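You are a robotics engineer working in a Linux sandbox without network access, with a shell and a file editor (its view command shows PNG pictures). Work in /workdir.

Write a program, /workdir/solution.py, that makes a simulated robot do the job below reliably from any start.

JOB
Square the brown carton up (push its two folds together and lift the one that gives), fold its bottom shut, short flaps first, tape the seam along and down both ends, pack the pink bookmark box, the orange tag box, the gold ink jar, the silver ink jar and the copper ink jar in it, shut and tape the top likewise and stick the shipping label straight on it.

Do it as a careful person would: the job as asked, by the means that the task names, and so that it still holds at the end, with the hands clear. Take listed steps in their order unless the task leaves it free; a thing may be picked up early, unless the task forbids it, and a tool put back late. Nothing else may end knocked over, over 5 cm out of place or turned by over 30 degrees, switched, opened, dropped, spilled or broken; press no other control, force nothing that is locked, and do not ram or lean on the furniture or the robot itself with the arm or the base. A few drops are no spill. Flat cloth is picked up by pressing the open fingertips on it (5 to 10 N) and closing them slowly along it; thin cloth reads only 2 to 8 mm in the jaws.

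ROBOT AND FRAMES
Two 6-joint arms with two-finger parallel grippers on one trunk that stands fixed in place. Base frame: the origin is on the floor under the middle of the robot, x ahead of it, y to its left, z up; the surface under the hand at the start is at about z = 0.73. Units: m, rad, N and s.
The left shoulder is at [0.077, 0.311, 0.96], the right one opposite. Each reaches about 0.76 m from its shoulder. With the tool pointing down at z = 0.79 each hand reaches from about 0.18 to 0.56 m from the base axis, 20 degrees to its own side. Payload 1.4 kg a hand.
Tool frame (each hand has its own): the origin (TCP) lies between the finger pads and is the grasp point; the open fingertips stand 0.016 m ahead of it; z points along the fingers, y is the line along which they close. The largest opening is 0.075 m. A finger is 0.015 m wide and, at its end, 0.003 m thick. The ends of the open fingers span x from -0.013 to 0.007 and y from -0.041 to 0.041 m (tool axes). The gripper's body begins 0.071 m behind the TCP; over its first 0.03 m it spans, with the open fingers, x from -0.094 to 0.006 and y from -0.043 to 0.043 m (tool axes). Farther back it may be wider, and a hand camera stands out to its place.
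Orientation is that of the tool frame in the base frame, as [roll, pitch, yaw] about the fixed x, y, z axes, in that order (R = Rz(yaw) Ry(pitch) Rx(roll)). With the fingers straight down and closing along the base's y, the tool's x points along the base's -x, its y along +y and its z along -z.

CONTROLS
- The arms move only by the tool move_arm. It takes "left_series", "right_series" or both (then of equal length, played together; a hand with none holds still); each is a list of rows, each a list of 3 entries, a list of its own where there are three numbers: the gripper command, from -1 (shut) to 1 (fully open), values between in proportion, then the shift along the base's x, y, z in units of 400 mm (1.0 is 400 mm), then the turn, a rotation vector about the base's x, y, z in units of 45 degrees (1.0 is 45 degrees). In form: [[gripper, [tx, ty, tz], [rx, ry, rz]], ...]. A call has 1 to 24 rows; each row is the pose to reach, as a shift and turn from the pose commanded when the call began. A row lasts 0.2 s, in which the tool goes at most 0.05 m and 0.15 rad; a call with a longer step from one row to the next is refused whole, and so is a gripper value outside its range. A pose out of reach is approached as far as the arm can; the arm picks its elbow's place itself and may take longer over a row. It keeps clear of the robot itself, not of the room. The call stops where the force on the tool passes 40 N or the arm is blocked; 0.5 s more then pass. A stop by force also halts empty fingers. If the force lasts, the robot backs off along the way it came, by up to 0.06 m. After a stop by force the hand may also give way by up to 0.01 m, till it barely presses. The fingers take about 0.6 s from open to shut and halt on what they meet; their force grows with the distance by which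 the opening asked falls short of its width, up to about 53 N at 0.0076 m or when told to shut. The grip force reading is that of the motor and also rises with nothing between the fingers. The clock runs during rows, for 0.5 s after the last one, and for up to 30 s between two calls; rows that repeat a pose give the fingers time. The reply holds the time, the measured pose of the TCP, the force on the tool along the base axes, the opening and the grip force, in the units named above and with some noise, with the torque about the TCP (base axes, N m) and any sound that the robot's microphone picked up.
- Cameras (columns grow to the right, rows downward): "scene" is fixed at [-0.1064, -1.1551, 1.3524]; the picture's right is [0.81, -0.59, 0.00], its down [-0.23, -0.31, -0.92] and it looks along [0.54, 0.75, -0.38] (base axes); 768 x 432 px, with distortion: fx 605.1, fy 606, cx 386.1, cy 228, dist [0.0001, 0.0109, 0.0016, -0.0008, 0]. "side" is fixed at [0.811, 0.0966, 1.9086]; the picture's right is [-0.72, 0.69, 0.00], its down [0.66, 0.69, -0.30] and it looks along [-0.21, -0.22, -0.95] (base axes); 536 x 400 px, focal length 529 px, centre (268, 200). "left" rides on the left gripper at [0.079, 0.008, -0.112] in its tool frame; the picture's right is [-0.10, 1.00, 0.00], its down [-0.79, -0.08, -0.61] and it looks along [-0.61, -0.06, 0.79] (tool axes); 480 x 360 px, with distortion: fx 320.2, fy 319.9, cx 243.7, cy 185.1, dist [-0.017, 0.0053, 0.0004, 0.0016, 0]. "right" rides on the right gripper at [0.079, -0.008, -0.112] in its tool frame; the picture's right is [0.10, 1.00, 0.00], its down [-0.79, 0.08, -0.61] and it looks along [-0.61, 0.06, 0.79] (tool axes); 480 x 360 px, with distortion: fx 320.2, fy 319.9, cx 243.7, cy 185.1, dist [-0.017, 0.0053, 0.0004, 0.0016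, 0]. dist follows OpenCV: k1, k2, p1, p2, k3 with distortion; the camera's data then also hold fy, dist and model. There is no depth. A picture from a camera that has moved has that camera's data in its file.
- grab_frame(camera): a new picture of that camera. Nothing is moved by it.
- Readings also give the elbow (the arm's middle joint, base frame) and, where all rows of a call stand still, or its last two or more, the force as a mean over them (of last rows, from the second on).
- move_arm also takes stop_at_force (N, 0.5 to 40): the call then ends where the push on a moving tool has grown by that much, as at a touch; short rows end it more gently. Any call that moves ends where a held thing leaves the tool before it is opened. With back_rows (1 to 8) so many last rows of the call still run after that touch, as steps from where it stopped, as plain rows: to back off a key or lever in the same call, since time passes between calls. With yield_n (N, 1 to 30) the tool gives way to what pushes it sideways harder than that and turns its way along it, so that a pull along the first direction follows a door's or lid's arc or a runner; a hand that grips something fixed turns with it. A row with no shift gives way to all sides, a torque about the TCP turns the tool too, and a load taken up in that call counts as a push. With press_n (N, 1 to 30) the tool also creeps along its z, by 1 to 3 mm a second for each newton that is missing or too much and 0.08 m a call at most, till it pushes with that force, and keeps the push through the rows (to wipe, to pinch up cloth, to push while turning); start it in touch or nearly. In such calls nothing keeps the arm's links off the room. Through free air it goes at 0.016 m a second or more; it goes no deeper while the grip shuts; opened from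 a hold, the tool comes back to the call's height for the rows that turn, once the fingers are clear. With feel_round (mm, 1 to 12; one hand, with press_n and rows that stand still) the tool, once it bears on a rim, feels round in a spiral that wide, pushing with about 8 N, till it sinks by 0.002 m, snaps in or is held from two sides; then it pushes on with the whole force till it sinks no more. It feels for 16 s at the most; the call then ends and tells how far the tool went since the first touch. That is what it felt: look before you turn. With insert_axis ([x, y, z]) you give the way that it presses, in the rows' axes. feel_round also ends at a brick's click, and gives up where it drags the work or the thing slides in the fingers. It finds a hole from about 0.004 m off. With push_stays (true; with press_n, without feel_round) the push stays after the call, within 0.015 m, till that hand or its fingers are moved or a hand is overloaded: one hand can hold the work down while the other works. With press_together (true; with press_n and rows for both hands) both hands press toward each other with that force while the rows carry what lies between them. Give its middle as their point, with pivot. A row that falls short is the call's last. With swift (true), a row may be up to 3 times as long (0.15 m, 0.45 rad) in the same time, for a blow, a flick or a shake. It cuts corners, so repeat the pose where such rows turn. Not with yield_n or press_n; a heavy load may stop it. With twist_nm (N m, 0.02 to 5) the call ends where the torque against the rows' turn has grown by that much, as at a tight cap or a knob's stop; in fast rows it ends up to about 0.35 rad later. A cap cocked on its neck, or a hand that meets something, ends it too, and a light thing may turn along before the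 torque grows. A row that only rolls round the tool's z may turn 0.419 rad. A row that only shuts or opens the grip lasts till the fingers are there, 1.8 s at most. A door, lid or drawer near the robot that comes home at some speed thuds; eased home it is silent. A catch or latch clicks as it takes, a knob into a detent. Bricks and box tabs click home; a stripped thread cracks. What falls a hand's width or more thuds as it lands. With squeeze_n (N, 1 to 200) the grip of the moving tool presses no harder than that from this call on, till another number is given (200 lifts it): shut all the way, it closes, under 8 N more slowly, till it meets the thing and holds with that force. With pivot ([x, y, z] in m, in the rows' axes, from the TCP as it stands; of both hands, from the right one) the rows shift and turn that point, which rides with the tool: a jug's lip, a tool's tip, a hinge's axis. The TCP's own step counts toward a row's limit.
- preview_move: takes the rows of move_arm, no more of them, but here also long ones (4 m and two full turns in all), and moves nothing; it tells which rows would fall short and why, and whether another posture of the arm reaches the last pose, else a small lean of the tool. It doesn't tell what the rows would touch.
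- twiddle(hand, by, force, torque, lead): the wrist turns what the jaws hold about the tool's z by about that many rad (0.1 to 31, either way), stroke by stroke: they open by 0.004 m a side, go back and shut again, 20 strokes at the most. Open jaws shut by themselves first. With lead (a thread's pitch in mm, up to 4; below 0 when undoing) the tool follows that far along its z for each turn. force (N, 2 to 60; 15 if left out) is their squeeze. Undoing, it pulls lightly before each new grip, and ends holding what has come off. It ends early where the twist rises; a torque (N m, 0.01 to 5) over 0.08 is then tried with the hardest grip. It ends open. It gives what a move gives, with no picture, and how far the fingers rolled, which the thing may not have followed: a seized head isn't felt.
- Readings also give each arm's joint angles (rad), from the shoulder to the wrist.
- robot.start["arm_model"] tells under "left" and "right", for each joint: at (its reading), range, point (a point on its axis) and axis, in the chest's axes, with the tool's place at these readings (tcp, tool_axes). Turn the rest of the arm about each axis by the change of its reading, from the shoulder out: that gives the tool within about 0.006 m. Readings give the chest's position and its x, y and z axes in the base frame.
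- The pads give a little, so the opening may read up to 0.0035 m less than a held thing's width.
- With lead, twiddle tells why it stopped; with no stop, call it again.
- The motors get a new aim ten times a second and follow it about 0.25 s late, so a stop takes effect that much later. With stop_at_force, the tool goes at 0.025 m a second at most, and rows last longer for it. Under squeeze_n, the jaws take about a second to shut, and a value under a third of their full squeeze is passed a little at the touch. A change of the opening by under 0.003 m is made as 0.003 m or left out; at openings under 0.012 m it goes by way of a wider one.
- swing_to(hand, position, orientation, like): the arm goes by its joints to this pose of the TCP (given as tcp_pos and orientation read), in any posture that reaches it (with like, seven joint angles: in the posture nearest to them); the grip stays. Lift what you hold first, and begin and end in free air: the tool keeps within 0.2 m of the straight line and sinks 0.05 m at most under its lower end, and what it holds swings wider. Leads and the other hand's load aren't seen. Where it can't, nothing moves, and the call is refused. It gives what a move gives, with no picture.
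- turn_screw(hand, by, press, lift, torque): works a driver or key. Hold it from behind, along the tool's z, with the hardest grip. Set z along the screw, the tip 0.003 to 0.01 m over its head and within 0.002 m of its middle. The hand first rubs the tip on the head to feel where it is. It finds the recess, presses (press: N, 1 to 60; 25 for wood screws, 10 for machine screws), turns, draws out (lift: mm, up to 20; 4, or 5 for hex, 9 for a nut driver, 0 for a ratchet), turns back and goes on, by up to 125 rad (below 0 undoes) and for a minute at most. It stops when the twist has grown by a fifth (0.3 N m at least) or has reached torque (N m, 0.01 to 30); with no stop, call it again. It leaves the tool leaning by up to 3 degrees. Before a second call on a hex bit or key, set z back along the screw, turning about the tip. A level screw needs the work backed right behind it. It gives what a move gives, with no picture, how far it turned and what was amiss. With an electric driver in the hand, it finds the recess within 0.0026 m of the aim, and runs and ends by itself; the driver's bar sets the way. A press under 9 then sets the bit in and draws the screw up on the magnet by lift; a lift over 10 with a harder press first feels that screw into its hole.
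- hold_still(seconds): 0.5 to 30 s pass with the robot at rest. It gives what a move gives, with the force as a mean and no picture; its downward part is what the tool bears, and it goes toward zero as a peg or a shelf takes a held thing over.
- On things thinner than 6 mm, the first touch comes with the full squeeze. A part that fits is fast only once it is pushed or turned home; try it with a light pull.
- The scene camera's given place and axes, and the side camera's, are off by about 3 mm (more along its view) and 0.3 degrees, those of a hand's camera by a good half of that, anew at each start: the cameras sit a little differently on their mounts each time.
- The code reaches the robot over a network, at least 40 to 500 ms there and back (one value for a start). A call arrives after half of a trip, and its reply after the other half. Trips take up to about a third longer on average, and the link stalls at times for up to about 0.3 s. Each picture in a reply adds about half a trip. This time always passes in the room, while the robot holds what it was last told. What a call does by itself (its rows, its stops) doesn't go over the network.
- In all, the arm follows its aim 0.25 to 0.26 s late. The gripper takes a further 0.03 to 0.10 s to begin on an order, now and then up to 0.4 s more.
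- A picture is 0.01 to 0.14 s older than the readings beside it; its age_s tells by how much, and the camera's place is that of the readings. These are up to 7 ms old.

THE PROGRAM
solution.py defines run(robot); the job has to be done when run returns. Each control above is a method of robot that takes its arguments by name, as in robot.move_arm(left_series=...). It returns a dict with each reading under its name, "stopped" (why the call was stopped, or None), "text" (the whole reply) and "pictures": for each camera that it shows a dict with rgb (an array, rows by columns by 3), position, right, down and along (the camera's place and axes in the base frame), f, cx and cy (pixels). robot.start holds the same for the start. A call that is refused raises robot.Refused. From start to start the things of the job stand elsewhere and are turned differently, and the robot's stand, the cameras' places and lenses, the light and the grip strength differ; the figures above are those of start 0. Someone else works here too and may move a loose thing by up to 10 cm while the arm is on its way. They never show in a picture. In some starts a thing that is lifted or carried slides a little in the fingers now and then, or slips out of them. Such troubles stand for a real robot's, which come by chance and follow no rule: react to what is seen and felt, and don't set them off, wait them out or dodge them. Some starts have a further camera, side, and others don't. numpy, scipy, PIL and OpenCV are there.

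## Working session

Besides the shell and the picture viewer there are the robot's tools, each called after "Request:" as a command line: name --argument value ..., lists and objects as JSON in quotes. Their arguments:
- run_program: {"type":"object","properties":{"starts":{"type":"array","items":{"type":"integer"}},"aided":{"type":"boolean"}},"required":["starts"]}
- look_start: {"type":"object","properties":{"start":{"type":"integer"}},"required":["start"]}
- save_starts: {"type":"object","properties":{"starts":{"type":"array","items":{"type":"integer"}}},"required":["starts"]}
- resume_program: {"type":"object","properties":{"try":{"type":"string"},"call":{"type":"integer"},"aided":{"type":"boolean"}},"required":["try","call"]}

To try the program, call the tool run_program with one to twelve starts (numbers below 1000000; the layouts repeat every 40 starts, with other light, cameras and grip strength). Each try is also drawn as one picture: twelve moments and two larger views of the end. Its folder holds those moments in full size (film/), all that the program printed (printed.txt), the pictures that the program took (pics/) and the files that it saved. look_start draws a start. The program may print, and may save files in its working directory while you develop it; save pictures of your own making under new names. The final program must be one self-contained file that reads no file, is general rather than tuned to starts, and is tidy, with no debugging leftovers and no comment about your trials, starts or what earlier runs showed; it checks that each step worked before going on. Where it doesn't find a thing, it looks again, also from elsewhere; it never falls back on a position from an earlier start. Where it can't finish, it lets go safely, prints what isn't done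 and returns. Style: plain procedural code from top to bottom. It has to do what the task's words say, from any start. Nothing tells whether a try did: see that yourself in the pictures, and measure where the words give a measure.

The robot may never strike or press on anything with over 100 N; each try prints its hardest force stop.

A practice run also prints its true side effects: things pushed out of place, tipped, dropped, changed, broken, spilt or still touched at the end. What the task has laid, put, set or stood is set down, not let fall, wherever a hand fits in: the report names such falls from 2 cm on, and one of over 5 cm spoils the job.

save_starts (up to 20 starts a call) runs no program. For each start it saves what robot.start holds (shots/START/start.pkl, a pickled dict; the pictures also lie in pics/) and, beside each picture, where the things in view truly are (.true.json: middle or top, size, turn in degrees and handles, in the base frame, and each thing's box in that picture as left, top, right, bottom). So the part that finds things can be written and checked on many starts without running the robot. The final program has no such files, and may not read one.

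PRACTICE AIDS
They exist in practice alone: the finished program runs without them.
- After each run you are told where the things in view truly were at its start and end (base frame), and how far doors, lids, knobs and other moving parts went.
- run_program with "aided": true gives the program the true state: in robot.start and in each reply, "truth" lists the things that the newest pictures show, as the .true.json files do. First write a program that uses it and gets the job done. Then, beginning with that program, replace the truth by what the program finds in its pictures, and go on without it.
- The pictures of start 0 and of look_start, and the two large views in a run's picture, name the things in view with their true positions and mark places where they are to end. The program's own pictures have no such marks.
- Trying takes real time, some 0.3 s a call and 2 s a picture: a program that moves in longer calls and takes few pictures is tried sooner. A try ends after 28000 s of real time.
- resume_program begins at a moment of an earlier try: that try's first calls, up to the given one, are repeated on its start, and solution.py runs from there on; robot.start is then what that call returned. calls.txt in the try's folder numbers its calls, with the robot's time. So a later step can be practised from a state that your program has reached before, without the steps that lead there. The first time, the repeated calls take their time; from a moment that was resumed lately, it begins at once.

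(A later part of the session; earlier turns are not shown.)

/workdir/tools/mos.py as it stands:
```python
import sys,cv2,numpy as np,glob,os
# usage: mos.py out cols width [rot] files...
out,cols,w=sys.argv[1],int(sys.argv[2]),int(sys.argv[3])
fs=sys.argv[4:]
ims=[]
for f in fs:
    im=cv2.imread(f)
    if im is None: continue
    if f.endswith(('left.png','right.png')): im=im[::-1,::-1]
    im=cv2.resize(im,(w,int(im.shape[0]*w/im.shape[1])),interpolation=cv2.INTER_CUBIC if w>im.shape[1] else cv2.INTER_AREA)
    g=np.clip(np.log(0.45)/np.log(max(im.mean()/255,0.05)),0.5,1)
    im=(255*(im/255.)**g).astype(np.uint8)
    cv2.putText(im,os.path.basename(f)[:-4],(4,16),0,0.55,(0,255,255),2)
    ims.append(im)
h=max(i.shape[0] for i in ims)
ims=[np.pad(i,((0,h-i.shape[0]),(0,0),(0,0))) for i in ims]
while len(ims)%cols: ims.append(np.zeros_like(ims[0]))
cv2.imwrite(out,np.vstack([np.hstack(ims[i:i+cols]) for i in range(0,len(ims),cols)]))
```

```bash
cd /workdir; cat src/flaps.py src/gun.py src/dbg.py exp/common.py exp/a3.py; cat tools/dry.py tools/env.py tools/geo.py
```

```text
# ---------------------------------------------------------------- folding the flaps

def bent(c, flaps, angle):
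    angles = c['flaps'].copy()
    angles[list(flaps)] = angle
    return dict(c, flaps=angles)


def squared(c, k):
    """The carton once it is square, the wall of flap k having kept its middle."""
    s = dict(c, opened=90.0)
    return moved(s, by=hinge(c, k)[0] - hinge(s, k)[0])


def tuck_way(hand, c, k, steps, sides):
    """The easiest way to take flap k between the fingers and fold it through steps of flap angle, hand angle and opening.
    Gives the poses, the first two of which lead to the flap, and the point of the outer finger that bears on it."""
    s = squared(c, k)
    at, reach, normal = flap_frame(s, k, 0)
    axis, along = cross(normal, reach), hinge(s, k)[1]
    spots = [0.054 * reach + along * side for side in sides]
    p0, R0 = [np.concatenate(part) for part in zip(*[pinches(spot, normal, 0)['poses'] for spot in spots])]
    keep = R0[..., 2] @ reach < -0.35
    p0, R0 = p0[keep], R0[keep]
    corner = np.where(R0[..., 0] @ reach < 0, 0.007, -0.004)[:, None] * EX + 0.016 * EZ
    lead = (R0 @ corner[..., None])[..., 0]
    now = rot(EZ, bearing(hinge(c, k)[1]) - bearing(along)) @ rot(axis, c['flaps'][k])
    way = [(at + (p0 - lead + back * (0.04 * reach - 0.015 * R0[..., 2])) @ now.T, now @ R0) for back in (1, 0)]
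    costs = [pose_costs(hand, p, R, obstacles('carton') + plates(c), None, 0.04) for p, R in way]
    for flap, angle, opening in steps:
        p = at + (p0 + CARD / 2 * normal) @ rot(axis, flap).T - (lead + opening / 2 * normal) @ rot(axis, angle).T
        way.append((p, rot(axis, angle) @ R0))
        rest = [b for i, b in enumerate(plates(s)) if i != 4 + k]
        costs.append(pose_costs(hand, *way[-1], obstacles('carton'), None, opening, soft=rest))
    i = (np.max(costs, 0) + 0.1 * np.sum(costs, 0)).argmin()
    log('tuck', k, np.array(costs)[:, i].round(1), (p0[i] @ along).round(3), R0[i][:, 2].round(2), R0[i][:, 0].round(2))
    return [(p[i], R[i]) for p, R in way], corner[i], np.sign(R0[i][:, 1] @ normal) * EY


def tuck(k):
    """Bends a flap in between the fingers, then opens them and pushes it home with the outer one."""
    c = S['carton']
    most, last = (55, 120) if k % 2 else (50, 92)
    held = [(a, a, CARD) for a in np.linspace(c['flaps'][k], most, 5)]
    pushed = [(most + 5, most, 0.013), (most + 12, most - 5, 0.02), (most + 20, most - 13, 0.028), (most + 30, most - 23, 0.035),
              ((most + 30 + last) / 2, most - 35, 0.035), (last, most - 40, 0.035)]
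    (near, start, *way), corner, outer = tuck_way('right', c, k, held + pushed, np.linspace(-1, 1, 7) * (0.045 if k % 2 else 0.08))
    open_to('right', 0.04)
    travel('right', near)
    settle('right', tries=1)
    go('right', start, step=0.02)
    grip('right', 0, rows=4, squeeze_n=40)
    go('right', way[0] + (-2 * EZ,), *way[1:5], turn=0.08)
    true_carton('scene')
    for (angle, _, opening), pose in zip(pushed, way[5:]):
        open_to('right', opening)
        S['point']['right'] = corner + opening / 2 * outer
        go('right', pose + (-(4 if k % 2 else 6) / np.sin(np.radians(angle)) * EZ,), step=0.01, turn=0.08, rest=0)
        settle('right', tol=0.004, tries=2)
        true_carton('scene')
    wait(2)
    true_carton('scene')
    S['trim']['right'] *= 0
    go('right', shifted(way[-2], 0.004 * EZ) + (0 * EZ,), shifted(way[-2], 0.03 * EZ), step=0.008)
    S['point']['right'] = TIP
    withdraw('right', (hinge(c, k)[0][2] + 0.11 - tip('right')[2]) * EZ)
    note_carton(true_carton('scene', 'side'))


def crease(k):
    """Pushes a short flap into the carton and pinches it against its wall, so that it stays down."""
    c = S['carton']
    at, along, out, end = hinge(c, k)
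    p, R = [np.concatenate(part) for part in zip(*[pinches(at + along * side, out, 0)['poses'] for side in np.arange(-0.045, 0.046, 0.015)])]
    p, R = p[R[..., 2] @ end < -0.7] - 0.016 * R[R[..., 2] @ end < -0.7][..., 2], R[R[..., 2] @ end < -0.7]
    steps = [(0.07, 0.008, 0.075), (0.025, 0.008, 0.075), (0, 0.016, 0.075), (-0.032, 0.02, 0.075), (-0.032, 0.012, 0.045), (-0.032, 0.004, 0.02), (-0.032, 0.003, 0.006)]
    boxes = obstacles('carton') + [b for i, b in enumerate(plates(c)) if i not in (4 + k, k % 4)]
    costs = [pose_costs('right', p + height * end - inward * out, R, boxes, None, opening) for height, inward, opening in steps]
    i = (np.max(costs, 0) + 0.1 * np.sum(costs, 0)).argmin()
    log('crease', k, np.array(costs)[:, i].round(1), ((p[i] + 0.016 * R[i][:, 2] - at) @ along).round(3), R[i][:, 2].round(2), R[i][:, 0].round(2))
    way = [(p[i] + height * end - inward * out, R[i]) for height, inward, _ in steps]
    open_to('right', 0.075)
    travel('right', way[0])
    settle('right', tries=1)
    S['point']['right'] = vec(0.001, -0.038 * np.sign(R[i][:, 1] @ out), 0.016)
    go('right', way[1], way[2] + (-3 * EZ,), way[3] + (-4 * EZ,), step=0.01)
    true_carton('scene', 'side')
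    for j in (4, 5, 6):
        open_to('right', steps[j][2])
        go('right', way[j] + (-2 * EZ,), step=0.005, rest=2)
        true_carton('scene', 'side')
    for j in (5, 4, 3):
        open_to('right', steps[j][2])
        go('right', way[j], step=0.005)
    true_carton('scene', 'side')
    go('right', way[2] + (0 * EZ,), way[1], step=0.006)
    go('right', way[0])
    S['point']['right'] = TIP
    note_carton(true_carton('scene', 'side'))


def seam(c, end):
    """The middle of the shut end's outer face and the direction along it, away from the left arm."""
    u = c['axes'][:, 0]
    return (hinge(c, 4 * end)[0] + hinge(c, 4 * end + 2)[0]) / 2 + CARD / 2 * EZ, u * np.sign(u @ (c['middle'] - shoulder('left')))


def roll_flap(k):
    """The left hand takes a long flap by its corner and rolls it in."""
    c = S['carton']
    at, reach, normal = flap_frame(c, k, 0)
    axis, along = cross(normal, reach), seam(c, k // 4)[1]
    R0 = np.array([frame(np.cos(a) * along - np.sin(a) * reach, -reach) for a in np.radians([0, 8, 16, 24])])
    p0 = 0.056 * reach - 0.078 * along - R0 @ vec(0.007, 0, 0.016)
    steps = [(c['flaps'][k], 0.055, 0.04), (c['flaps'][k], 0, 0.04), (20, 0, CARD), (40, 0, CARD), (60, 0, CARD), (78, 0, CARD), (44, 0, CARD), (40, 0, 0.03), (40, 0.055, 0.03)]
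    way = [(at + (p0 - back * R0[..., 2]) @ rot(axis, a).T, rot(axis, a) @ R0) for a, back, _ in steps]
    rest = [b for i, b in enumerate(plates(c)) if i != 4 + k]
    costs = [pose_costs('left', p, R, obstacles('carton'), S['want']['right'], step[2], soft=rest) for (p, R), step in zip(way, steps)]
    i = (np.max(costs, 0) + 0.1 * np.sum(costs, 0)).argmin()
    log('roll', k, i, np.array(costs)[:, i].round(1))
    way = [(p[i], R[i]) for p, R in way]
    open_to('left', 0.04)
    travel('left', way[0])
    settle('left', tries=1)
    go('left', way[1], step=0.02)
    grip('left', 0, rows=4, squeeze_n=200)
    go('left', way[2] + (-3 * EZ,), *way[3:6], turn=0.08)
    true_carton('scene')
    go('left', way[6] + (-EZ,), turn=0.08, rest=0)
    true_carton('scene')
    open_to('left', 0.03)
    go('left', way[7] + (0 * EZ,), rest=2)
    go('left', way[8], step=0.015)
    note_carton(true_carton('scene', 'side'))


def press_flaps(end):
    """The left hand's open fingers, one on each long flap, press both shut and stay there."""
    c = S['carton']
    middle, along = seam(c, end)
    corner = vec(0.007, 0, 0.016)
    R = frame(along - EZ, -EZ)
    spot = middle - 0.09 * along
    open_to('left', 0.075)
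    travel('left', tip_at(spot + 0.075 * EZ, R, corner))
    settle('left', tries=2)
    S['point']['left'] = corner
    for height, opening, force in ((0.045, 0.075, 1), (0.035, 0.07, 7), (0.022, 0.055, 10), (0.01, 0.04, 12), (0, 0.03, 13)):
        open_to('left', opening)
        go('left', tip_at(spot + height * EZ, R, corner) + (-force * EZ,), step=0.01)
        true_carton('scene')
    note_carton(true_carton('side'))


# ---------------------------------------------------------------- the tape gun

ROLLER, ROLLER_RADIUS = vec(0.104, -0.051, 0), 0.012
GUN_BALLS = np.array([[0, 0, 0, 0.056], [0.104, -0.051, 0.013, 0.014], [0.104, -0.051, -0.013, 0.014], [0.08, -0.035, 0, 0.024]]
                     + [[x, -0.025, 0, 0.018] for x in (-0.125, -0.15, -0.175)])


def lying_gun(place, yaw):
    """The gun's frame: the roll's middle, x along the handle to the nose, z along the roll's axis."""
    return vec(place[0], place[1], TABLE + 0.029), rot(EZ, yaw)


def note_gun(gun):
    p, G = S['gun'] = gun
    S['things']['gun'] = [box(p, G, [0.05, 0.05, 0.027]), box(p + G @ vec(0.085, -0.04, 0), G, [0.032, 0.024, 0.027]),
                          box(p + G @ vec(-0.125, -0.025, 0), G, [0.065, 0.011, 0.015])]


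def gun_hold(side, slant, spot=-0.08):
    """The tool's pose on the handle, in the gun's frame; its camera is toward the nose where side is 1."""
    R = rot(EY, -slant) @ frame(-EZ, side * EX)
    return tip_at(vec(spot, -0.025, -0.016), R)


def within(outer, inner):
    return outer[0] + outer[1] @ inner[0], outer[1] @ inner[1]


def gun_at(roller, toward, lean):
    """The gun in use: its handle leans from upright by lean, toward the wall where the tape begins."""
    G = rot(cross(toward, EZ), lean) @ np.stack([-EZ, toward, cross(toward, EZ)], 1)
    return roller - G @ ROLLER, G


def beyond(outer, inner):
    """The frame in which inner is the pose that outer is in the base frame."""
    R = outer[1] @ inner[1].T
    return outer[0] - R @ inner[0], R


def grasp_gun(hold):
    start = within(S['gun'], hold)
    open_to('right', 0.05)
    travel('right', shifted(start, 0.055 * EZ))
    settle('right', tries=1)
    go('right', shifted(start, 0.015 * EZ), step=0.02)
    go('right', start, step=0.005)
    settle('right', tries=1)
    grip('right', 0, rows=5, squeeze_n=200)
    S['hold'] = beyond((np.zeros(3), np.eye(3)), hold)
    S['held']['right'] = np.c_[S['hold'][0] + GUN_BALLS[:, :3] @ S['hold'][1].T, GUN_BALLS[:, 3]]
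    S['load']['right'] = np.r_[S['hold'][0] + S['hold'][1] @ vec(-0.01, -0.015, 0), 4.5]
    S['things'].pop('gun')


def drop_gun(gun):
    end = beyond(gun, S['hold'])
    go('right', shifted(end, 0.012 * EZ), step=0.02)
    S['load']['right'] = np.zeros(4)
    go('right', end, step=0.004)
    grip('right', 0.05)
    S['held']['right'] = np.zeros((0, 4))
    go('right', shifted(end, 0.055 * EZ))
    note_gun(gun)


def roller_pose(end, along, height, lean):
    middle, toward = seam(S['carton'], end)
    return beyond(gun_at(middle + along * toward + height * EZ, toward, lean), S['hold'])
import pickle
REC = open('rec.pkl', 'wb')
LOG = open('log.txt', 'w')
np.set_printoptions(precision=4, suppress=True, linewidth=200, legacy='1.25')


def log(*a):
    print(*a, file=LOG, flush=True)


def slim(r):
    return {k: v for k, v in r.items() if k != 'pictures'}


def dump(*a):
    pickle.dump(a, REC)
    REC.flush()


def mine():
    return {k: v for k, v in S.items() if k not in ('robot', 'last', 'axes', 'n', 'cache')}


def trace(r, plan):
    S['n'] = S.get('n', 0) + 1
    dump('move', S['n'], slim(r), mine(), list(plan))
    for h in plan:
        g, G = goal(h)
        log('  #%d %s' % (S['n'], h[0]), (tip(h) * 1000).round(0), 'e', ((tip(h) - g - G @ S['point'][h]) * 1000).round(0), 'F', np.round(r[h + '_wrist_force']), 'w%.1f/%.0f' % (1000 * r[h + '_gripper_width'], r[h + '_finger_force']), (r['stopped'] or '')[:70])
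    for line in r['text'].split('\n'):
        if not line.startswith(('t:', 'stop', 'left_', 'right_', 'chest', 'left joints', 'right joints')) and line:
            log('     !', line)


def snap(*cams):
    for cam in cams:
        S['n'] = S.get('n', 0) + 1
        r = S['robot'].grab_frame(camera=cam)
        dump('snap', S['n'], cam, r['pictures'][cam], slim(S['last']), r.get('truth'), {h: np.copy(S['fault'][h]) for h in HANDS})
        if r.get('truth'):
            S['last']['truth'] = r['truth']
    return r['pictures'][cam]


def truth():
    t = S['last'].get('truth') or []
    t = t['things'] if isinstance(t, dict) else t
    return {x['name']: x for x in t}


def state(tag=''):
    t = truth()
    log('   >', '#%d' % S['n'], tag, '; '.join('%s %s' % (n[13:].replace(' flap', '').replace('bottom', 'b').replace('top', 't'), x['now']) for n, x in sorted(t.items()) if 'now' in x and abs(x['now']) > 0.5), [(x['centre'], x['yaw'], x['tilt']) for n, x in t.items() if n == 'brown carton'])


def wait(t):
    S['n'] = S.get('n', 0) + 1
    S['last'] = S['robot'].hold_still(seconds=t)


def mark(name):
    wait(0.5)
    dump('move', S['n'], slim(S['last']), mine(), [])
    log('MARK', name, S['n'])


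def resume(robot, run, n):
    begin(robot)
    f = open('/workdir/runs/%s/rec.pkl' % run, 'rb')
    while True:
        try:
            r = pickle.load(f)
        except EOFError:
            break
        if r[0] == 'move' and r[1] <= n:
            S.update(r[3])
    S['n'] = n
    log('resumed', run, n, robot.start.get('t'))



def fault37():
    S['fault']['right'] = np.r_[np.radians([-0.2,-0.4,1.4,1.1,-0.8,5.7]), .0105-.0002,0,-.0007, np.radians([-.2,-.35])]
    S['fault']['left'] = np.r_[np.radians([0.6,2.0,-0.9,4.9,-2.0,8.2]), .0155-.001,.001,-.001, np.radians([-.35,-1.4])]

def lean(az, tilt):
    a, t = np.radians([az, tilt])
    return vec(np.cos(a) * np.sin(t), np.sin(a) * np.sin(t), -np.cos(t))

SIDES = ('front', 'left', 'back', 'right')

def true_carton(*cams):
    """the carton in its own labelling, from the truth"""
    t = dict(truth())
    for cam in cams:
        snap(cam); t.update(truth())
    c = S.get('own') or carton([0, 0, 0], np.eye(3), 2, np.zeros(8))
    c = carton([0, 0, 0], np.eye(3), c['opened'], c['flaps'].copy())
    for n, s, o in (('back', -1, 180), ('left', 1, 0), ('right', 1, 0)):
        if 'brown carton %s wall' % n in t: c['opened'] = o + s * t['brown carton %s wall' % n]['now']
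    names = ['brown carton %s wall' % s for s in SIDES] + ['brown carton %s %s flap' % (s, e) for e in ('bottom', 'top') for s in SIDES]
    names[0] = 'brown carton'
    for k in range(8):
        if names[4 + k] in t: c['flaps'][k] = t[names[4 + k]]['now']
    P, Q = [], []
    for i, (n, b) in enumerate(zip(names, plates(c))):
        if n in t:
            P.append(b[0]); Q.append(t[n]['centre'])
            if i > 3: P.append(hinge(c, i - 4)[0]); Q.append(t[n]['pivot'])
    P, Q = np.array(P), np.array(Q)
    R = Rotation.align_vectors(Q - Q.mean(0), P - P.mean(0))[0].as_matrix()
    c.update(axes=R, middle=Q.mean(0) - R @ P.mean(0))
    S['own'] = c
    log('   > #%d carton' % S.get('n', 0), (c['middle'] * 1000).round(0), 'u', R[:, 0].round(2), 'w', R[:, 2].round(2), 'open %.0f' % c['opened'], c['flaps'].round(0), 'fit %.1f n%d' % (1000 * np.abs(P @ R.T + c['middle'] - Q).max(), len(P)))
    return c

def yawed(deg):
    return rot(EZ, deg)

def true_things(t):
    for n, k in (('pink bookmark box', 'pink'), ('orange tag box', 'orange'), ('gold ink jar', 'gold'), ('silver ink jar', 'silver'), ('copper ink jar', 'copper')):
        if n in t: S['things'][k] = [box(t[n]['centre'], yawed(t[n]['yaw']), vec(*t[n]['size']) / 2)]

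def things37():
    S['things'].update(pink=[box([.385,.105,.746], yawed(-90), [.08,.028,.012])], orange=[box([.47,.105,.75], yawed(-90), [.055,.0275,.016])],
        gold=[box([.548,.169,.754], np.eye(3), [.02,.02,.02])], silver=[box([.548,.105,.754], np.eye(3), [.02,.02,.02])], copper=[box([.548,.041,.754], np.eye(3), [.02,.02,.02])],
        tray=[box([.465,.105,.735], np.eye(3), [.125,.1,.005])], feeder=[box([.70,.04,.768], np.eye(3), [.075,.05,.038])],
        gun=[box([.569,-.545,.758], yawed(10), [.056,.056,.028]), box([.45,-.59,.755], yawed(10), [.07,.012,.02]), box([.66,-.57,.758], yawed(10), [.03,.03,.028])],
        board=[box([.85,-.2,.85], np.eye(3), [.1,.25,.15])])

def true_gun(*cams):
    t = dict(truth())
    for cam in cams:
        snap(cam); t.update(truth())
    for n, x in t.items():
        if 'tape' in n: log('   > #%d' % S.get('n', 0), {k: v for k, v in x.items() if k not in ('box',)})
    if 'red tape gun' in t:
        x = t['red tape gun']
        return lying_gun(vec(*x['centre']) + yawed(x['yaw']) @ vec(.039, .005, 0), x['yaw'])

def run(robot):
    resume(robot, '055_start37', 255)
    L, R = LONG / 2 + CARD, ROLLER_RADIUS
    s = seam(S['carton'], 0)[1]
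    go('right', roller_pose(0, L - .1, R + .03, 15) + (0 * EZ,), step=.01)
    go('right', roller_pose(0, L + R + 0.03, R + .03, 3), roller_pose(0, L + R + 0.03, -0.01, 3), step=.02)
    for lean, force, a, b in ((0, 3, -.005, -.03), (0, 7, -.05, -.025), (-20, 4, -.05, -.02), (-20, 8, -.05, -.005)):
        log('TRY', lean, force, a, b)
        go('right', roller_pose(0, L + R + 0.02, a, lean) + (0 * EZ,), step=.01)
        go('right', roller_pose(0, L + R, a, lean), step=.005)
        push(right=-force * s)
        go('right', roller_pose(0, L + R, b, lean), step=.006)
        true_carton('scene')
    go('right', roller_pose(0, L + R + 0.05, a, lean) + (0 * EZ,), step=.01)
    true_carton('scene')
"""dry.py [run n | start]: plays solution.py against an ideal arm to find errors and reach problems"""
import sys, os, pickle, copy, numpy as np
from scipy.spatial.transform import Rotation as Ro
sys.path.insert(0, '/workdir/tools')
os.makedirs('/tmp/dry', exist_ok=True); os.chdir('/tmp/dry')
def recs(d):
    f = open(d + '/rec.pkl', 'rb'); out = []
    while True:
        try: out.append(pickle.load(f))
        except EOFError: return out
class Robot:
    class Refused(Exception): pass
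    def __init__(s):
        s.n = 0
        st = pickle.load(open('/workdir/shots/%d/start.pkl' % (int(sys.argv[1].split('start')[-1]) % 40), 'rb'))
        s.pics = st['pictures']
        if len(sys.argv) > 2:
            rs = [r for r in recs('/workdir/runs/' + sys.argv[1]) if r[1] <= int(sys.argv[2])]
            st = dict([r for r in rs if r[0] == 'move'][-1][2], pictures={})
        else:
            import json
            st['truth'] = json.load(open('/workdir/shots/%d/pics/000_scene.true.json' % (int(sys.argv[1]) % 40)))['things']
        s.start = st; s.now = copy.deepcopy({k: v for k, v in st.items() if k != 'pictures'})
    def reply(s):
        s.n += 1
        return dict(copy.deepcopy(s.now), stopped=None, text='', pictures={})
    def move_arm(s, **k):
        for h in ('left', 'right'):
            rows = k.get(h + '_series')
            if not rows: continue
            assert 1 <= len(rows) <= 24
            g, t, r = rows[-1]
            s.now[h + '_tcp_pos'] = list(np.array(s.now[h + '_tcp_pos']) + .4 * np.array(t))
            s.now[h + '_orientation'] = list((Ro.from_rotvec(np.array(r) * np.pi / 4) * Ro.from_euler('xyz', s.now[h + '_orientation'])).as_euler('xyz'))
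            s.now[h + '_gripper_width'] = max(float(os.environ.get('W', 0)), (g + 1) * .0375)
            n = len(rows)
        s.now['t'] += .2 * n + .5
        return s.reply()
    def hold_still(s, seconds): return s.reply()
    def grab_frame(s, camera): return dict(s.reply(), pictures={camera: s.pics.get(camera, s.pics['scene'])})
import runpy
r = Robot()
runpy.run_path('/workdir/solution.py')['run'](r)
print('dry ok', r.n, 'calls', round(r.now['t']), 's')
exec(open('/workdir/tools/t.py').read())
for f in ('carton', 'turn', 'flaps', 'gun', 'pack', 'label'):
    try: exec(open('/workdir/src/%s.py' % f).read())
    except FileNotFoundError: pass
exec(open('/workdir/exp/common.py').read())
log = print
S['fault']={h:np.zeros(11) for h in HANDS}; S['grip']={h:-1 for h in HANDS}; S['held']={h:np.zeros((0,4)) for h in HANDS}; S['things']={}
def scene(dx, dy):
    S['things'] = {}; things37()
    for k in S['things']: S['things'][k] = [(m + vec(dx, dy if k != 'board' else dy, 0), a, h) for m, a, h in S['things'][k]]
import numpy as np, cv2
def project(cam,P):
    P=np.atleast_2d(np.asarray(P,float))-cam['position']
    x=P@cam['right'];y=P@cam['down'];z=P@cam['along']
    a=x/z;b=y/z
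    if 'dist' in cam:
        k1,k2,p1,p2,k3=cam['dist']; r=a*a+b*b; g=1+k1*r+k2*r*r+k3*r**3
        a,b=a*g+2*p1*a*b+p2*(r+2*a*a), b*g+p1*(r+2*b*b)+2*p2*a*b
    return np.stack([cam['f']*a+cam['cx'],cam.get('fy',cam['f'])*b+cam['cy']],-1),z
def ortho(cam,x0,x1,y0,y1,z,res):
    xs=np.arange(x1,x0,-res); ys=np.arange(y1,y0,-res)
    X,Y=np.meshgrid(xs,ys,indexing='ij')
    uv,d=project(cam,np.stack([X.ravel(),Y.ravel(),np.full(X.size,z)],1))
    uv[d<0.02]=-1e4
    m=uv.reshape(X.shape+(2,)).astype(np.float32)
    return cv2.remap(cam['rgb'],m[...,0],m[...,1],cv2.INTER_CUBIC)
def ray(cam,u,v):
    K=np.array([[cam['f'],0,cam['cx']],[0,cam.get('fy',cam['f']),cam['cy']],[0,0,1.]])
    p=cv2.undistortPoints(np.array([[[u,v]]],float),K,np.array(cam.get('dist',np.zeros(5)),float))[0,0]
    d=p[0]*np.array(cam['right'])+p[1]*np.array(cam['down'])+np.array(cam['along'])
    return d/np.linalg.norm(d)
def on_z(cam,u,v,z):
    d=ray(cam,u,v); p=np.array(cam['position']); return p+d*(z-p[2])/d[2]
```

```bash
cd /workdir; ls shots/37 shots/37/pics; ls runs | tail -5; python3 tools/mos.py v/a.png 2 768 shots/37/pics/000_scene.png shots/37/pics/000_side.png shots/37/pics/000_left.png shots/37/pics/000_right.png; cat shots/37/pics/000_scene.true.json | python3 -c "
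import json,sys
d=json.load(sys.stdin)
for x in d['things']: print({k:v for k,v in x.items() if k!='box'})
print([k for k in d])"
```

```text
shots/37:
pics
start.pkl

shots/37/pics:
000_left.json
000_left.png
000_left.true.json
000_right.json
000_right.png
000_right.true.json
000_scene.json
000_scene.png
000_scene.true.json
000_side.json
000_side.png
000_side.true.json
052_start37
053_start37
054_start37
055_start37
056_start37
{'name': 'brown carton', 'centre': [0.46, -0.155, 0.732], 'size': [0.22, 0.101, 0.004], 'yaw': -90.0, 'tilt': 0, 'foot_top_z': [0.73, 0.733]}
{'name': 'pink bookmark box', 'centre': [0.385, 0.105, 0.746], 'size': [0.16, 0.056, 0.024], 'yaw': -90.0, 'tilt': 0, 'foot_top_z': [0.734, 0.758]}
{'name': 'brown carton inside', 'top': [0.415, -0.155, 0.808], 'size': [0.208, 0.138], 'yaw': -90.0}
{'name': 'orange tag box', 'centre': [0.47, 0.105, 0.75], 'size': [0.11, 0.055, 0.032], 'yaw': -90.0, 'tilt': 0, 'foot_top_z': [0.734, 0.766]}
{'name': 'gold ink jar', 'centre': [0.548, 0.169, 0.754], 'size': [0.039, 0.039, 0.04], 'yaw': -90.0, 'tilt': 0, 'foot_top_z': [0.734, 0.774]}
{'name': 'silver ink jar', 'centre': [0.548, 0.105, 0.754], 'size': [0.039, 0.039, 0.04], 'yaw': -90.0, 'tilt': 0, 'foot_top_z': [0.734, 0.774]}
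{'name': 'copper ink jar', 'centre': [0.548, 0.041, 0.754], 'size': [0.039, 0.039, 0.04], 'yaw': -90.0, 'tilt': 0, 'foot_top_z': [0.734, 0.774]}
{'name': 'shipping label', 'centre': [0.677, 0.04, 0.805], 'size': [0.076, 0.1, 0.0], 'yaw': -90.0, 'tilt': 0, 'foot_top_z': [0.804, 0.806]}
{'name': 'brown carton left bottom flap', 'centre': [0.375, -0.12, 0.738], 'handles': [[0.345, -0.144, 0.739]], 'moves': 'turns', 'axis': [0.0, -1.0, 0.03], 'pivot': [0.413, -0.12, 0.738], 'now': 0.0, 'shut_open': [90.0, 0.0]}
{'name': 'brown carton front bottom flap', 'centre': [0.371, -0.155, 0.732], 'handles': [[0.341, -0.119, 0.732]], 'moves': 'turns', 'axis': [0.0, 1.0, 0.0], 'pivot': [0.409, -0.155, 0.732], 'now': 0.0, 'shut_open': [90.0, 0.0]}
{'name': 'brown carton left wall', 'centre': [0.46, -0.12, 0.738], 'moves': 'turns', 'axis': [-1.0, 0.0, 0.0], 'pivot': [0.46, -0.195, 0.739], 'now': 2.0, 'shut_open': [90.0, 0.0]}
{'name': 'brown carton back bottom flap', 'centre': [0.371, -0.305, 0.741], 'handles': [[0.342, -0.34, 0.741]], 'moves': 'turns', 'axis': [0.0, -1.0, 0.0], 'pivot': [0.409, -0.305, 0.741], 'now': 0.0, 'shut_open': [90.0, 0.0]}
{'name': 'brown carton right bottom flap', 'centre': [0.375, -0.34, 0.734], 'handles': [[0.345, -0.316, 0.734]], 'moves': 'turns', 'axis': [0.0, 1.0, -0.03], 'pivot': [0.413, -0.34, 0.734], 'now': -0.0, 'shut_open': [90.0, 0.0]}
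{'name': 'brown carton back wall', 'centre': [0.46, -0.305, 0.741], 'moves': 'turns', 'axis': [-1.0, 0.0, 0.0], 'pivot': [0.46, -0.415, 0.739], 'now': 178.0, 'shut_open': [90.0, 0.0]}
{'name': 'brown carton left top flap', 'centre': [0.545, -0.12, 0.738], 'handles': [[0.575, -0.12, 0.738]], 'moves': 'turns', 'axis': [0.0, 1.0, -0.03], 'pivot': [0.507, -0.12, 0.738], 'now': 0.0, 'shut_open': [90.0, 0.0]}
{'name': 'brown carton right wall', 'centre': [0.46, -0.34, 0.734], 'moves': 'turns', 'axis': [-1.0, 0.0, 0.0], 'pivot': [0.46, -0.265, 0.733], 'now': 2.0, 'shut_open': [90.0, 0.0]}
['time_s', 'things']
```

View /workdir/v/a.png

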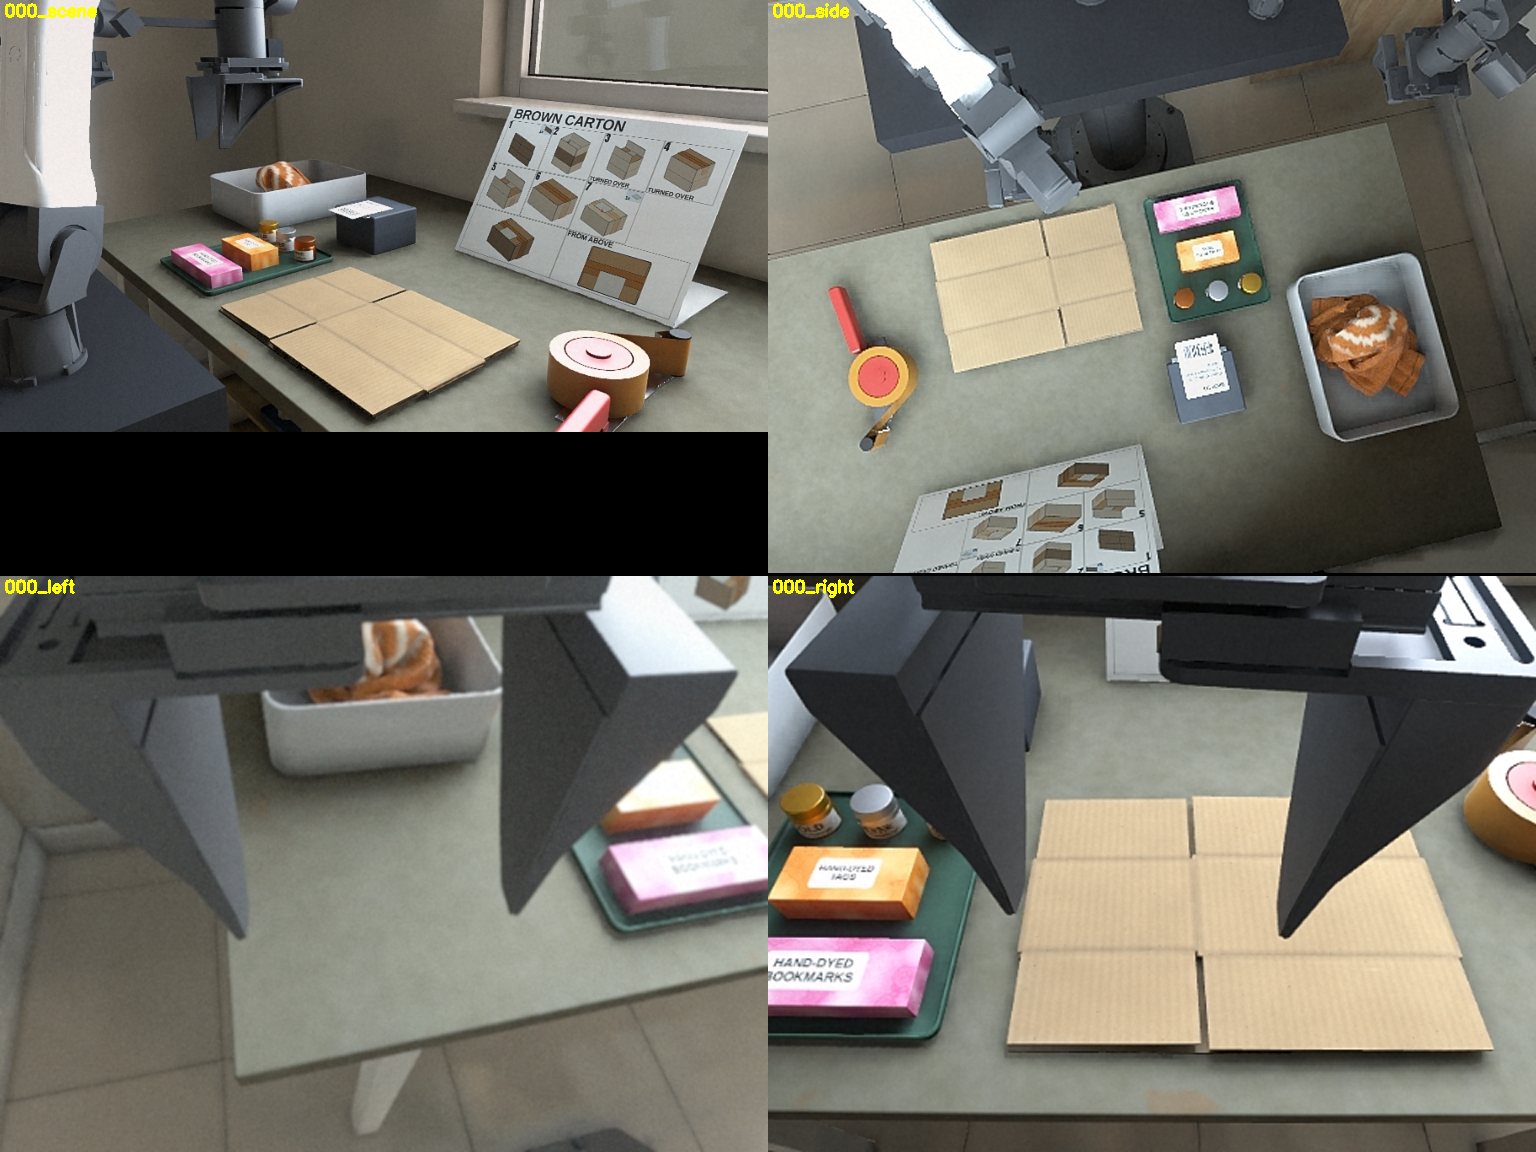

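```bash
cd /workdir; cat tools/t.py | head -40; cat tools/k9.py; cat tools/ov.py; cat runs/055_start37/log.txt | grep -v '^  #' | cut -c1-170 | head -30
```

```text
exec(open('/workdir/src/base.py').read())
np.set_printoptions(precision=3, suppress=True, linewidth=200)
import sys; sys.path.insert(0,'/workdir/tools')
import pickle, glob
from geo import *
from scipy.optimize import least_squares
from scipy.ndimage import map_coordinates, gaussian_filter
def recs(d):
    f=open(d+'/rec.pkl','rb'); out=[]
    while True:
        try: out.append(pickle.load(f))
        except EOFError: return out
def jac(h,q):
    p,R=forward(h,q); J=np.zeros((6,6))
    for j in range(6):
        p1,R1=forward(h,q+np.eye(6)[j]*1e-5); J[:3,j]=(p1-p)/1e-5; J[3:,j]=rotvec(R1@R.T)/1e-5
    return J
def scat(x,y,c,xr,yr,title,w=250,h=200):
    im=np.full((h,w,3),255,np.uint8); X=lambda v:int((v-xr[0])/(xr[1]-xr[0])*(w-1)); Y=lambda v:int((yr[1]-v)/(yr[1]-yr[0])*(h-1))
    for v in range(int(yr[0]),int(yr[1])+1): cv2.line(im,(0,Y(v)),(w,Y(v)),(210,)*3 if v else (90,)*3)
    cv2.line(im,(X(0),0),(X(0),h),(90,)*3); c=(c-c.min())/(np.ptp(c)+1e-9)
    for a,b,k in zip(x,y,c): cv2.circle(im,(X(a),Y(b)),2,(int(255*(1-k)),0,int(255*k)),-1)
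    cv2.putText(im,title,(3,14),0,.45,(0,0,0)); cv2.rectangle(im,(0,0),(w-1,h-1),(0,0,0)); return im
def truecam(r):
    cam,last,fault=dict(r[3]),r[4],r[6]; h=r[2]
    for k in ('position','right','down','along'): cam[k]=np.array(cam[k],float)
    if h not in HANDS: return cam
    p0,R0=read_pose(h,last); p,R=true_pose(h,inverse(h,p0,R0),fault[h]); D=R@R0.T
    for k in ('right','down','along'): cam[k]=D@cam[k]
    cam['position']=p+D@(cam['position']-p0); return cam
def plane(cam,o,u,v,ur,vr,res=0.0003,grid=0.01):
    us=np.arange(*ur,res); vs=np.arange(*vr,res); U,V=np.meshgrid(us,vs)
    uv,z=project(cam,o+U.reshape(-1,1)*u+V.reshape(-1,1)*v); m=uv.reshape(U.shape+(2,)).astype(np.float32)
    im=cv2.remap(cam['rgb'][...,::-1].copy(),m[...,0],m[...,1],cv2.INTER_CUBIC)
    im=(255*(im/255.)**.6).astype(np.uint8)
    for g in np.arange(-40,40)*grid:
        c=(0,0,255) if abs(g)<1e-6 else (0,255,255); o2=im.copy()
        cv2.line(o2,(int((g-ur[0])/res),0),(int((g-ur[0])/res),5000),c); cv2.line(o2,(0,int((g-vr[0])/res)),(5000,int((g-vr[0])/res)),c); im=cv2.addWeighted(im,.6,o2,.4,0)
    return im
import sys; sys.path.insert(0,'tools')
from k8 import *
for end in (0,1):
  for x,y in ((.42,-.2),(.47,-.21),(.52,-.2)):
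    az=bearing(vec(x,y,0)-shoulder('right'))
    line='%d %.2f %.2f '%(end,x,y)
    for rel in (-64,-60,-56,-52,-48):
        yaw=az+rel
        r=[tcost('right',standing(x,y,yaw,end,[0,0,0,0] if k%2 else [0,92,0,92]),4*end+k) for k in (1,3,0,2)]
        line+='|%d: %s g%s '%(rel,' '.join('%2.0f'%v for v in r),' '.join('%.2f'%gcost(standing(x,y,yaw,end,[90]*4),yaw,sl) for sl in (5,22)))
    print(line,flush=True)
c=standing(.47,-.21,-40,1,[90]*4); top=.836; o=vec(.47,-.21,top); s=heading(-40)
for sl in (0,22):
  hold=beyond((np.zeros(3),np.eye(3)),gun_hold(1,sl))
  for d,z,al in [(.14,-.055,30),(.1255,0,35),(.1135,.02,40),(0,.012,45),(-.1135,.012,50),(-.135,-.06,55),(-.135,-.06,25)]:
    print(sl,d,al,np.degrees(joints('right',*beyond(gun_at(o+s*d+z*EZ,s,al),hold))).round(0))
"""ov.py run n...: draws the arms' balls on snaps"""
import sys; sys.path.insert(0,'tools')
from env import *
from geo import project
import pickle
f=open('runs/%s/rec.pkl'%sys.argv[1],'rb'); ims=[]
while True:
    try: r=pickle.load(f)
    except Exception: break
    if r[0]=='move': S.update(r[3]); last=r[2]
    if r[0]=='snap' and str(r[1]) in sys.argv[2:]:
        pic=r[3]; im=cv2.resize(pic['rgb'][...,::-1],None,fx=1.5,fy=1.5)
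        for h in HANDS:
            m,rad,_=arm_balls(h,inverse(h,*read_pose(h,last)),hand_shape(h))
            uv,z=project(pic,m)
            for a,b,c in zip(uv,rad,z): cv2.circle(im,(int(a[0]*1.5),int(a[1]*1.5)),max(1,int(1.5*pic['f']*b/c)),(0,255,0) if h=='left' else (255,0,255),1)
        ims.append(im)
H=max(i.shape[0] for i in ims)
cv2.imwrite('v/a.png',np.hstack([np.pad(i,((0,H-i.shape[0]),(0,0),(0,0))) for i in ims]))
resumed 054_start37 236 301.3
   > #239 {'name': 'red tape gun', 'centre': [0.564, -0.333, 0.999], 'size': [0.307, 0.125, 0.058], 'yaw': -41.0, 'tilt': 90, 'foot_top_z': [0.844, 1.155], 'handles': [[0
   > #241 carton [ 451. -197.  856.] u [ 0.67 -0.74  0.  ] w [-0. -0. -1.] open 87 [90. 94. 90. 92.  1.  0.  1. -0.] fit 0.9 n13
   > #243 carton [ 451. -197.  856.] u [ 0.67 -0.74  0.  ] w [-0. -0. -1.] open 87 [90. 94. 90. 92.  1.  0.  1. -0.] fit 0.9 n13
   > #245 carton [ 451. -197.  856.] u [ 0.67 -0.74  0.  ] w [-0. -0. -1.] open 87 [90. 94. 90. 92.  1.  0.  1. -0.] fit 0.9 n13
     ! heard: rip
   > #247 carton [ 451. -198.  856.] u [ 0.67 -0.74 -0.  ] w [ 0.  0. -1.] open 87 [90. 94. 90. 92.  1.  0.  1. -0.] fit 0.8 n13
   > #249 carton [ 451. -198.  856.] u [ 0.67 -0.74 -0.  ] w [ 0.  0. -1.] open 87 [90. 94. 90. 92.  1.  0.  1. -0.] fit 0.8 n13
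     ! heard: rip
   > #251 carton [ 451. -198.  856.] u [ 0.67 -0.74 -0.  ] w [ 0.  0. -1.] open 87 [90. 94. 90. 92.  1.  0.  1. -0.] fit 0.8 n13
     ! heard: rip
   > #253 carton [ 451. -198.  856.] u [ 0.67 -0.74 -0.  ] w [ 0.  0. -1.] open 87 [90. 94. 90. 92.  1.  0.  1. -0.] fit 0.8 n13
   > #254 {'name': 'red tape gun', 'centre': [0.453, -0.216, 1.07], 'size': [0.307, 0.125, 0.058], 'yaw': -50.0, 'tilt': 89, 'foot_top_z': [0.906, 1.234], 'handles': [[0.
MARK half 255
     ! heard: rip
travel left 0.003 [0.027 0.145]
   > #260 carton [ 451. -198.  856.] u [ 0.67 -0.74  0.  ] w [ 0. -0. -1.] open 87 [90. 94. 90. 92.  1.  0.  1. -0.] fit 0.3 n12
MARK alone 261
     ! heard: rip, rip, rip
   > #263 carton [ 451. -197.  856.] u [ 0.67 -0.74 -0.  ] w [-0.  0. -1.] open 87 [90. 94. 90. 92.  1.  0.  1. -0.] fit 0.8 n13
     ! heard: rip, rip
   > #265 carton [ 451. -197.  856.] u [ 0.67 -0.74 -0.  ] w [-0.  0. -1.] open 87 [90. 94. 90. 92.  1.  0.  1. -0.] fit 0.8 n13
   > #267 carton [ 451. -197.  856.] u [ 0.67 -0.74 -0.  ] w [-0.  0. -1.] open 87 [90. 94. 90. 92.  1.  0.  1. -0.] fit 0.8 n13
   > #269 carton [ 451. -197.  856.] u [ 0.67 -0.74 -0.  ] w [-0.  0. -1.] open 87 [90. 94. 90. 92.  1.  0.  1. -0.] fit 0.8 n13
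   > #271 carton [ 451. -197.  856.] u [ 0.67 -0.74 -0.  ] w [-0.  0. -1.] open 87 [90. 94. 90. 92.  1.  0.  1. -0.] fit 0.8 n11
   > #273 carton [ 451. -197.  856.] u [ 0.67 -0.74 -0.  ] w [-0.  0. -1.] open 87 [90. 94. 90. 92.  1.  0.  1. -0.] fit 0.8 n11
   > #274 carton [ 451. -197.  856.] u [ 0.67 -0.74 -0.  ] w [-0.  0. -1.] open 87 [90. 94. 90. 92.  1.  0.  1. -0.] fit 0.8 n11
MARK down 275
```

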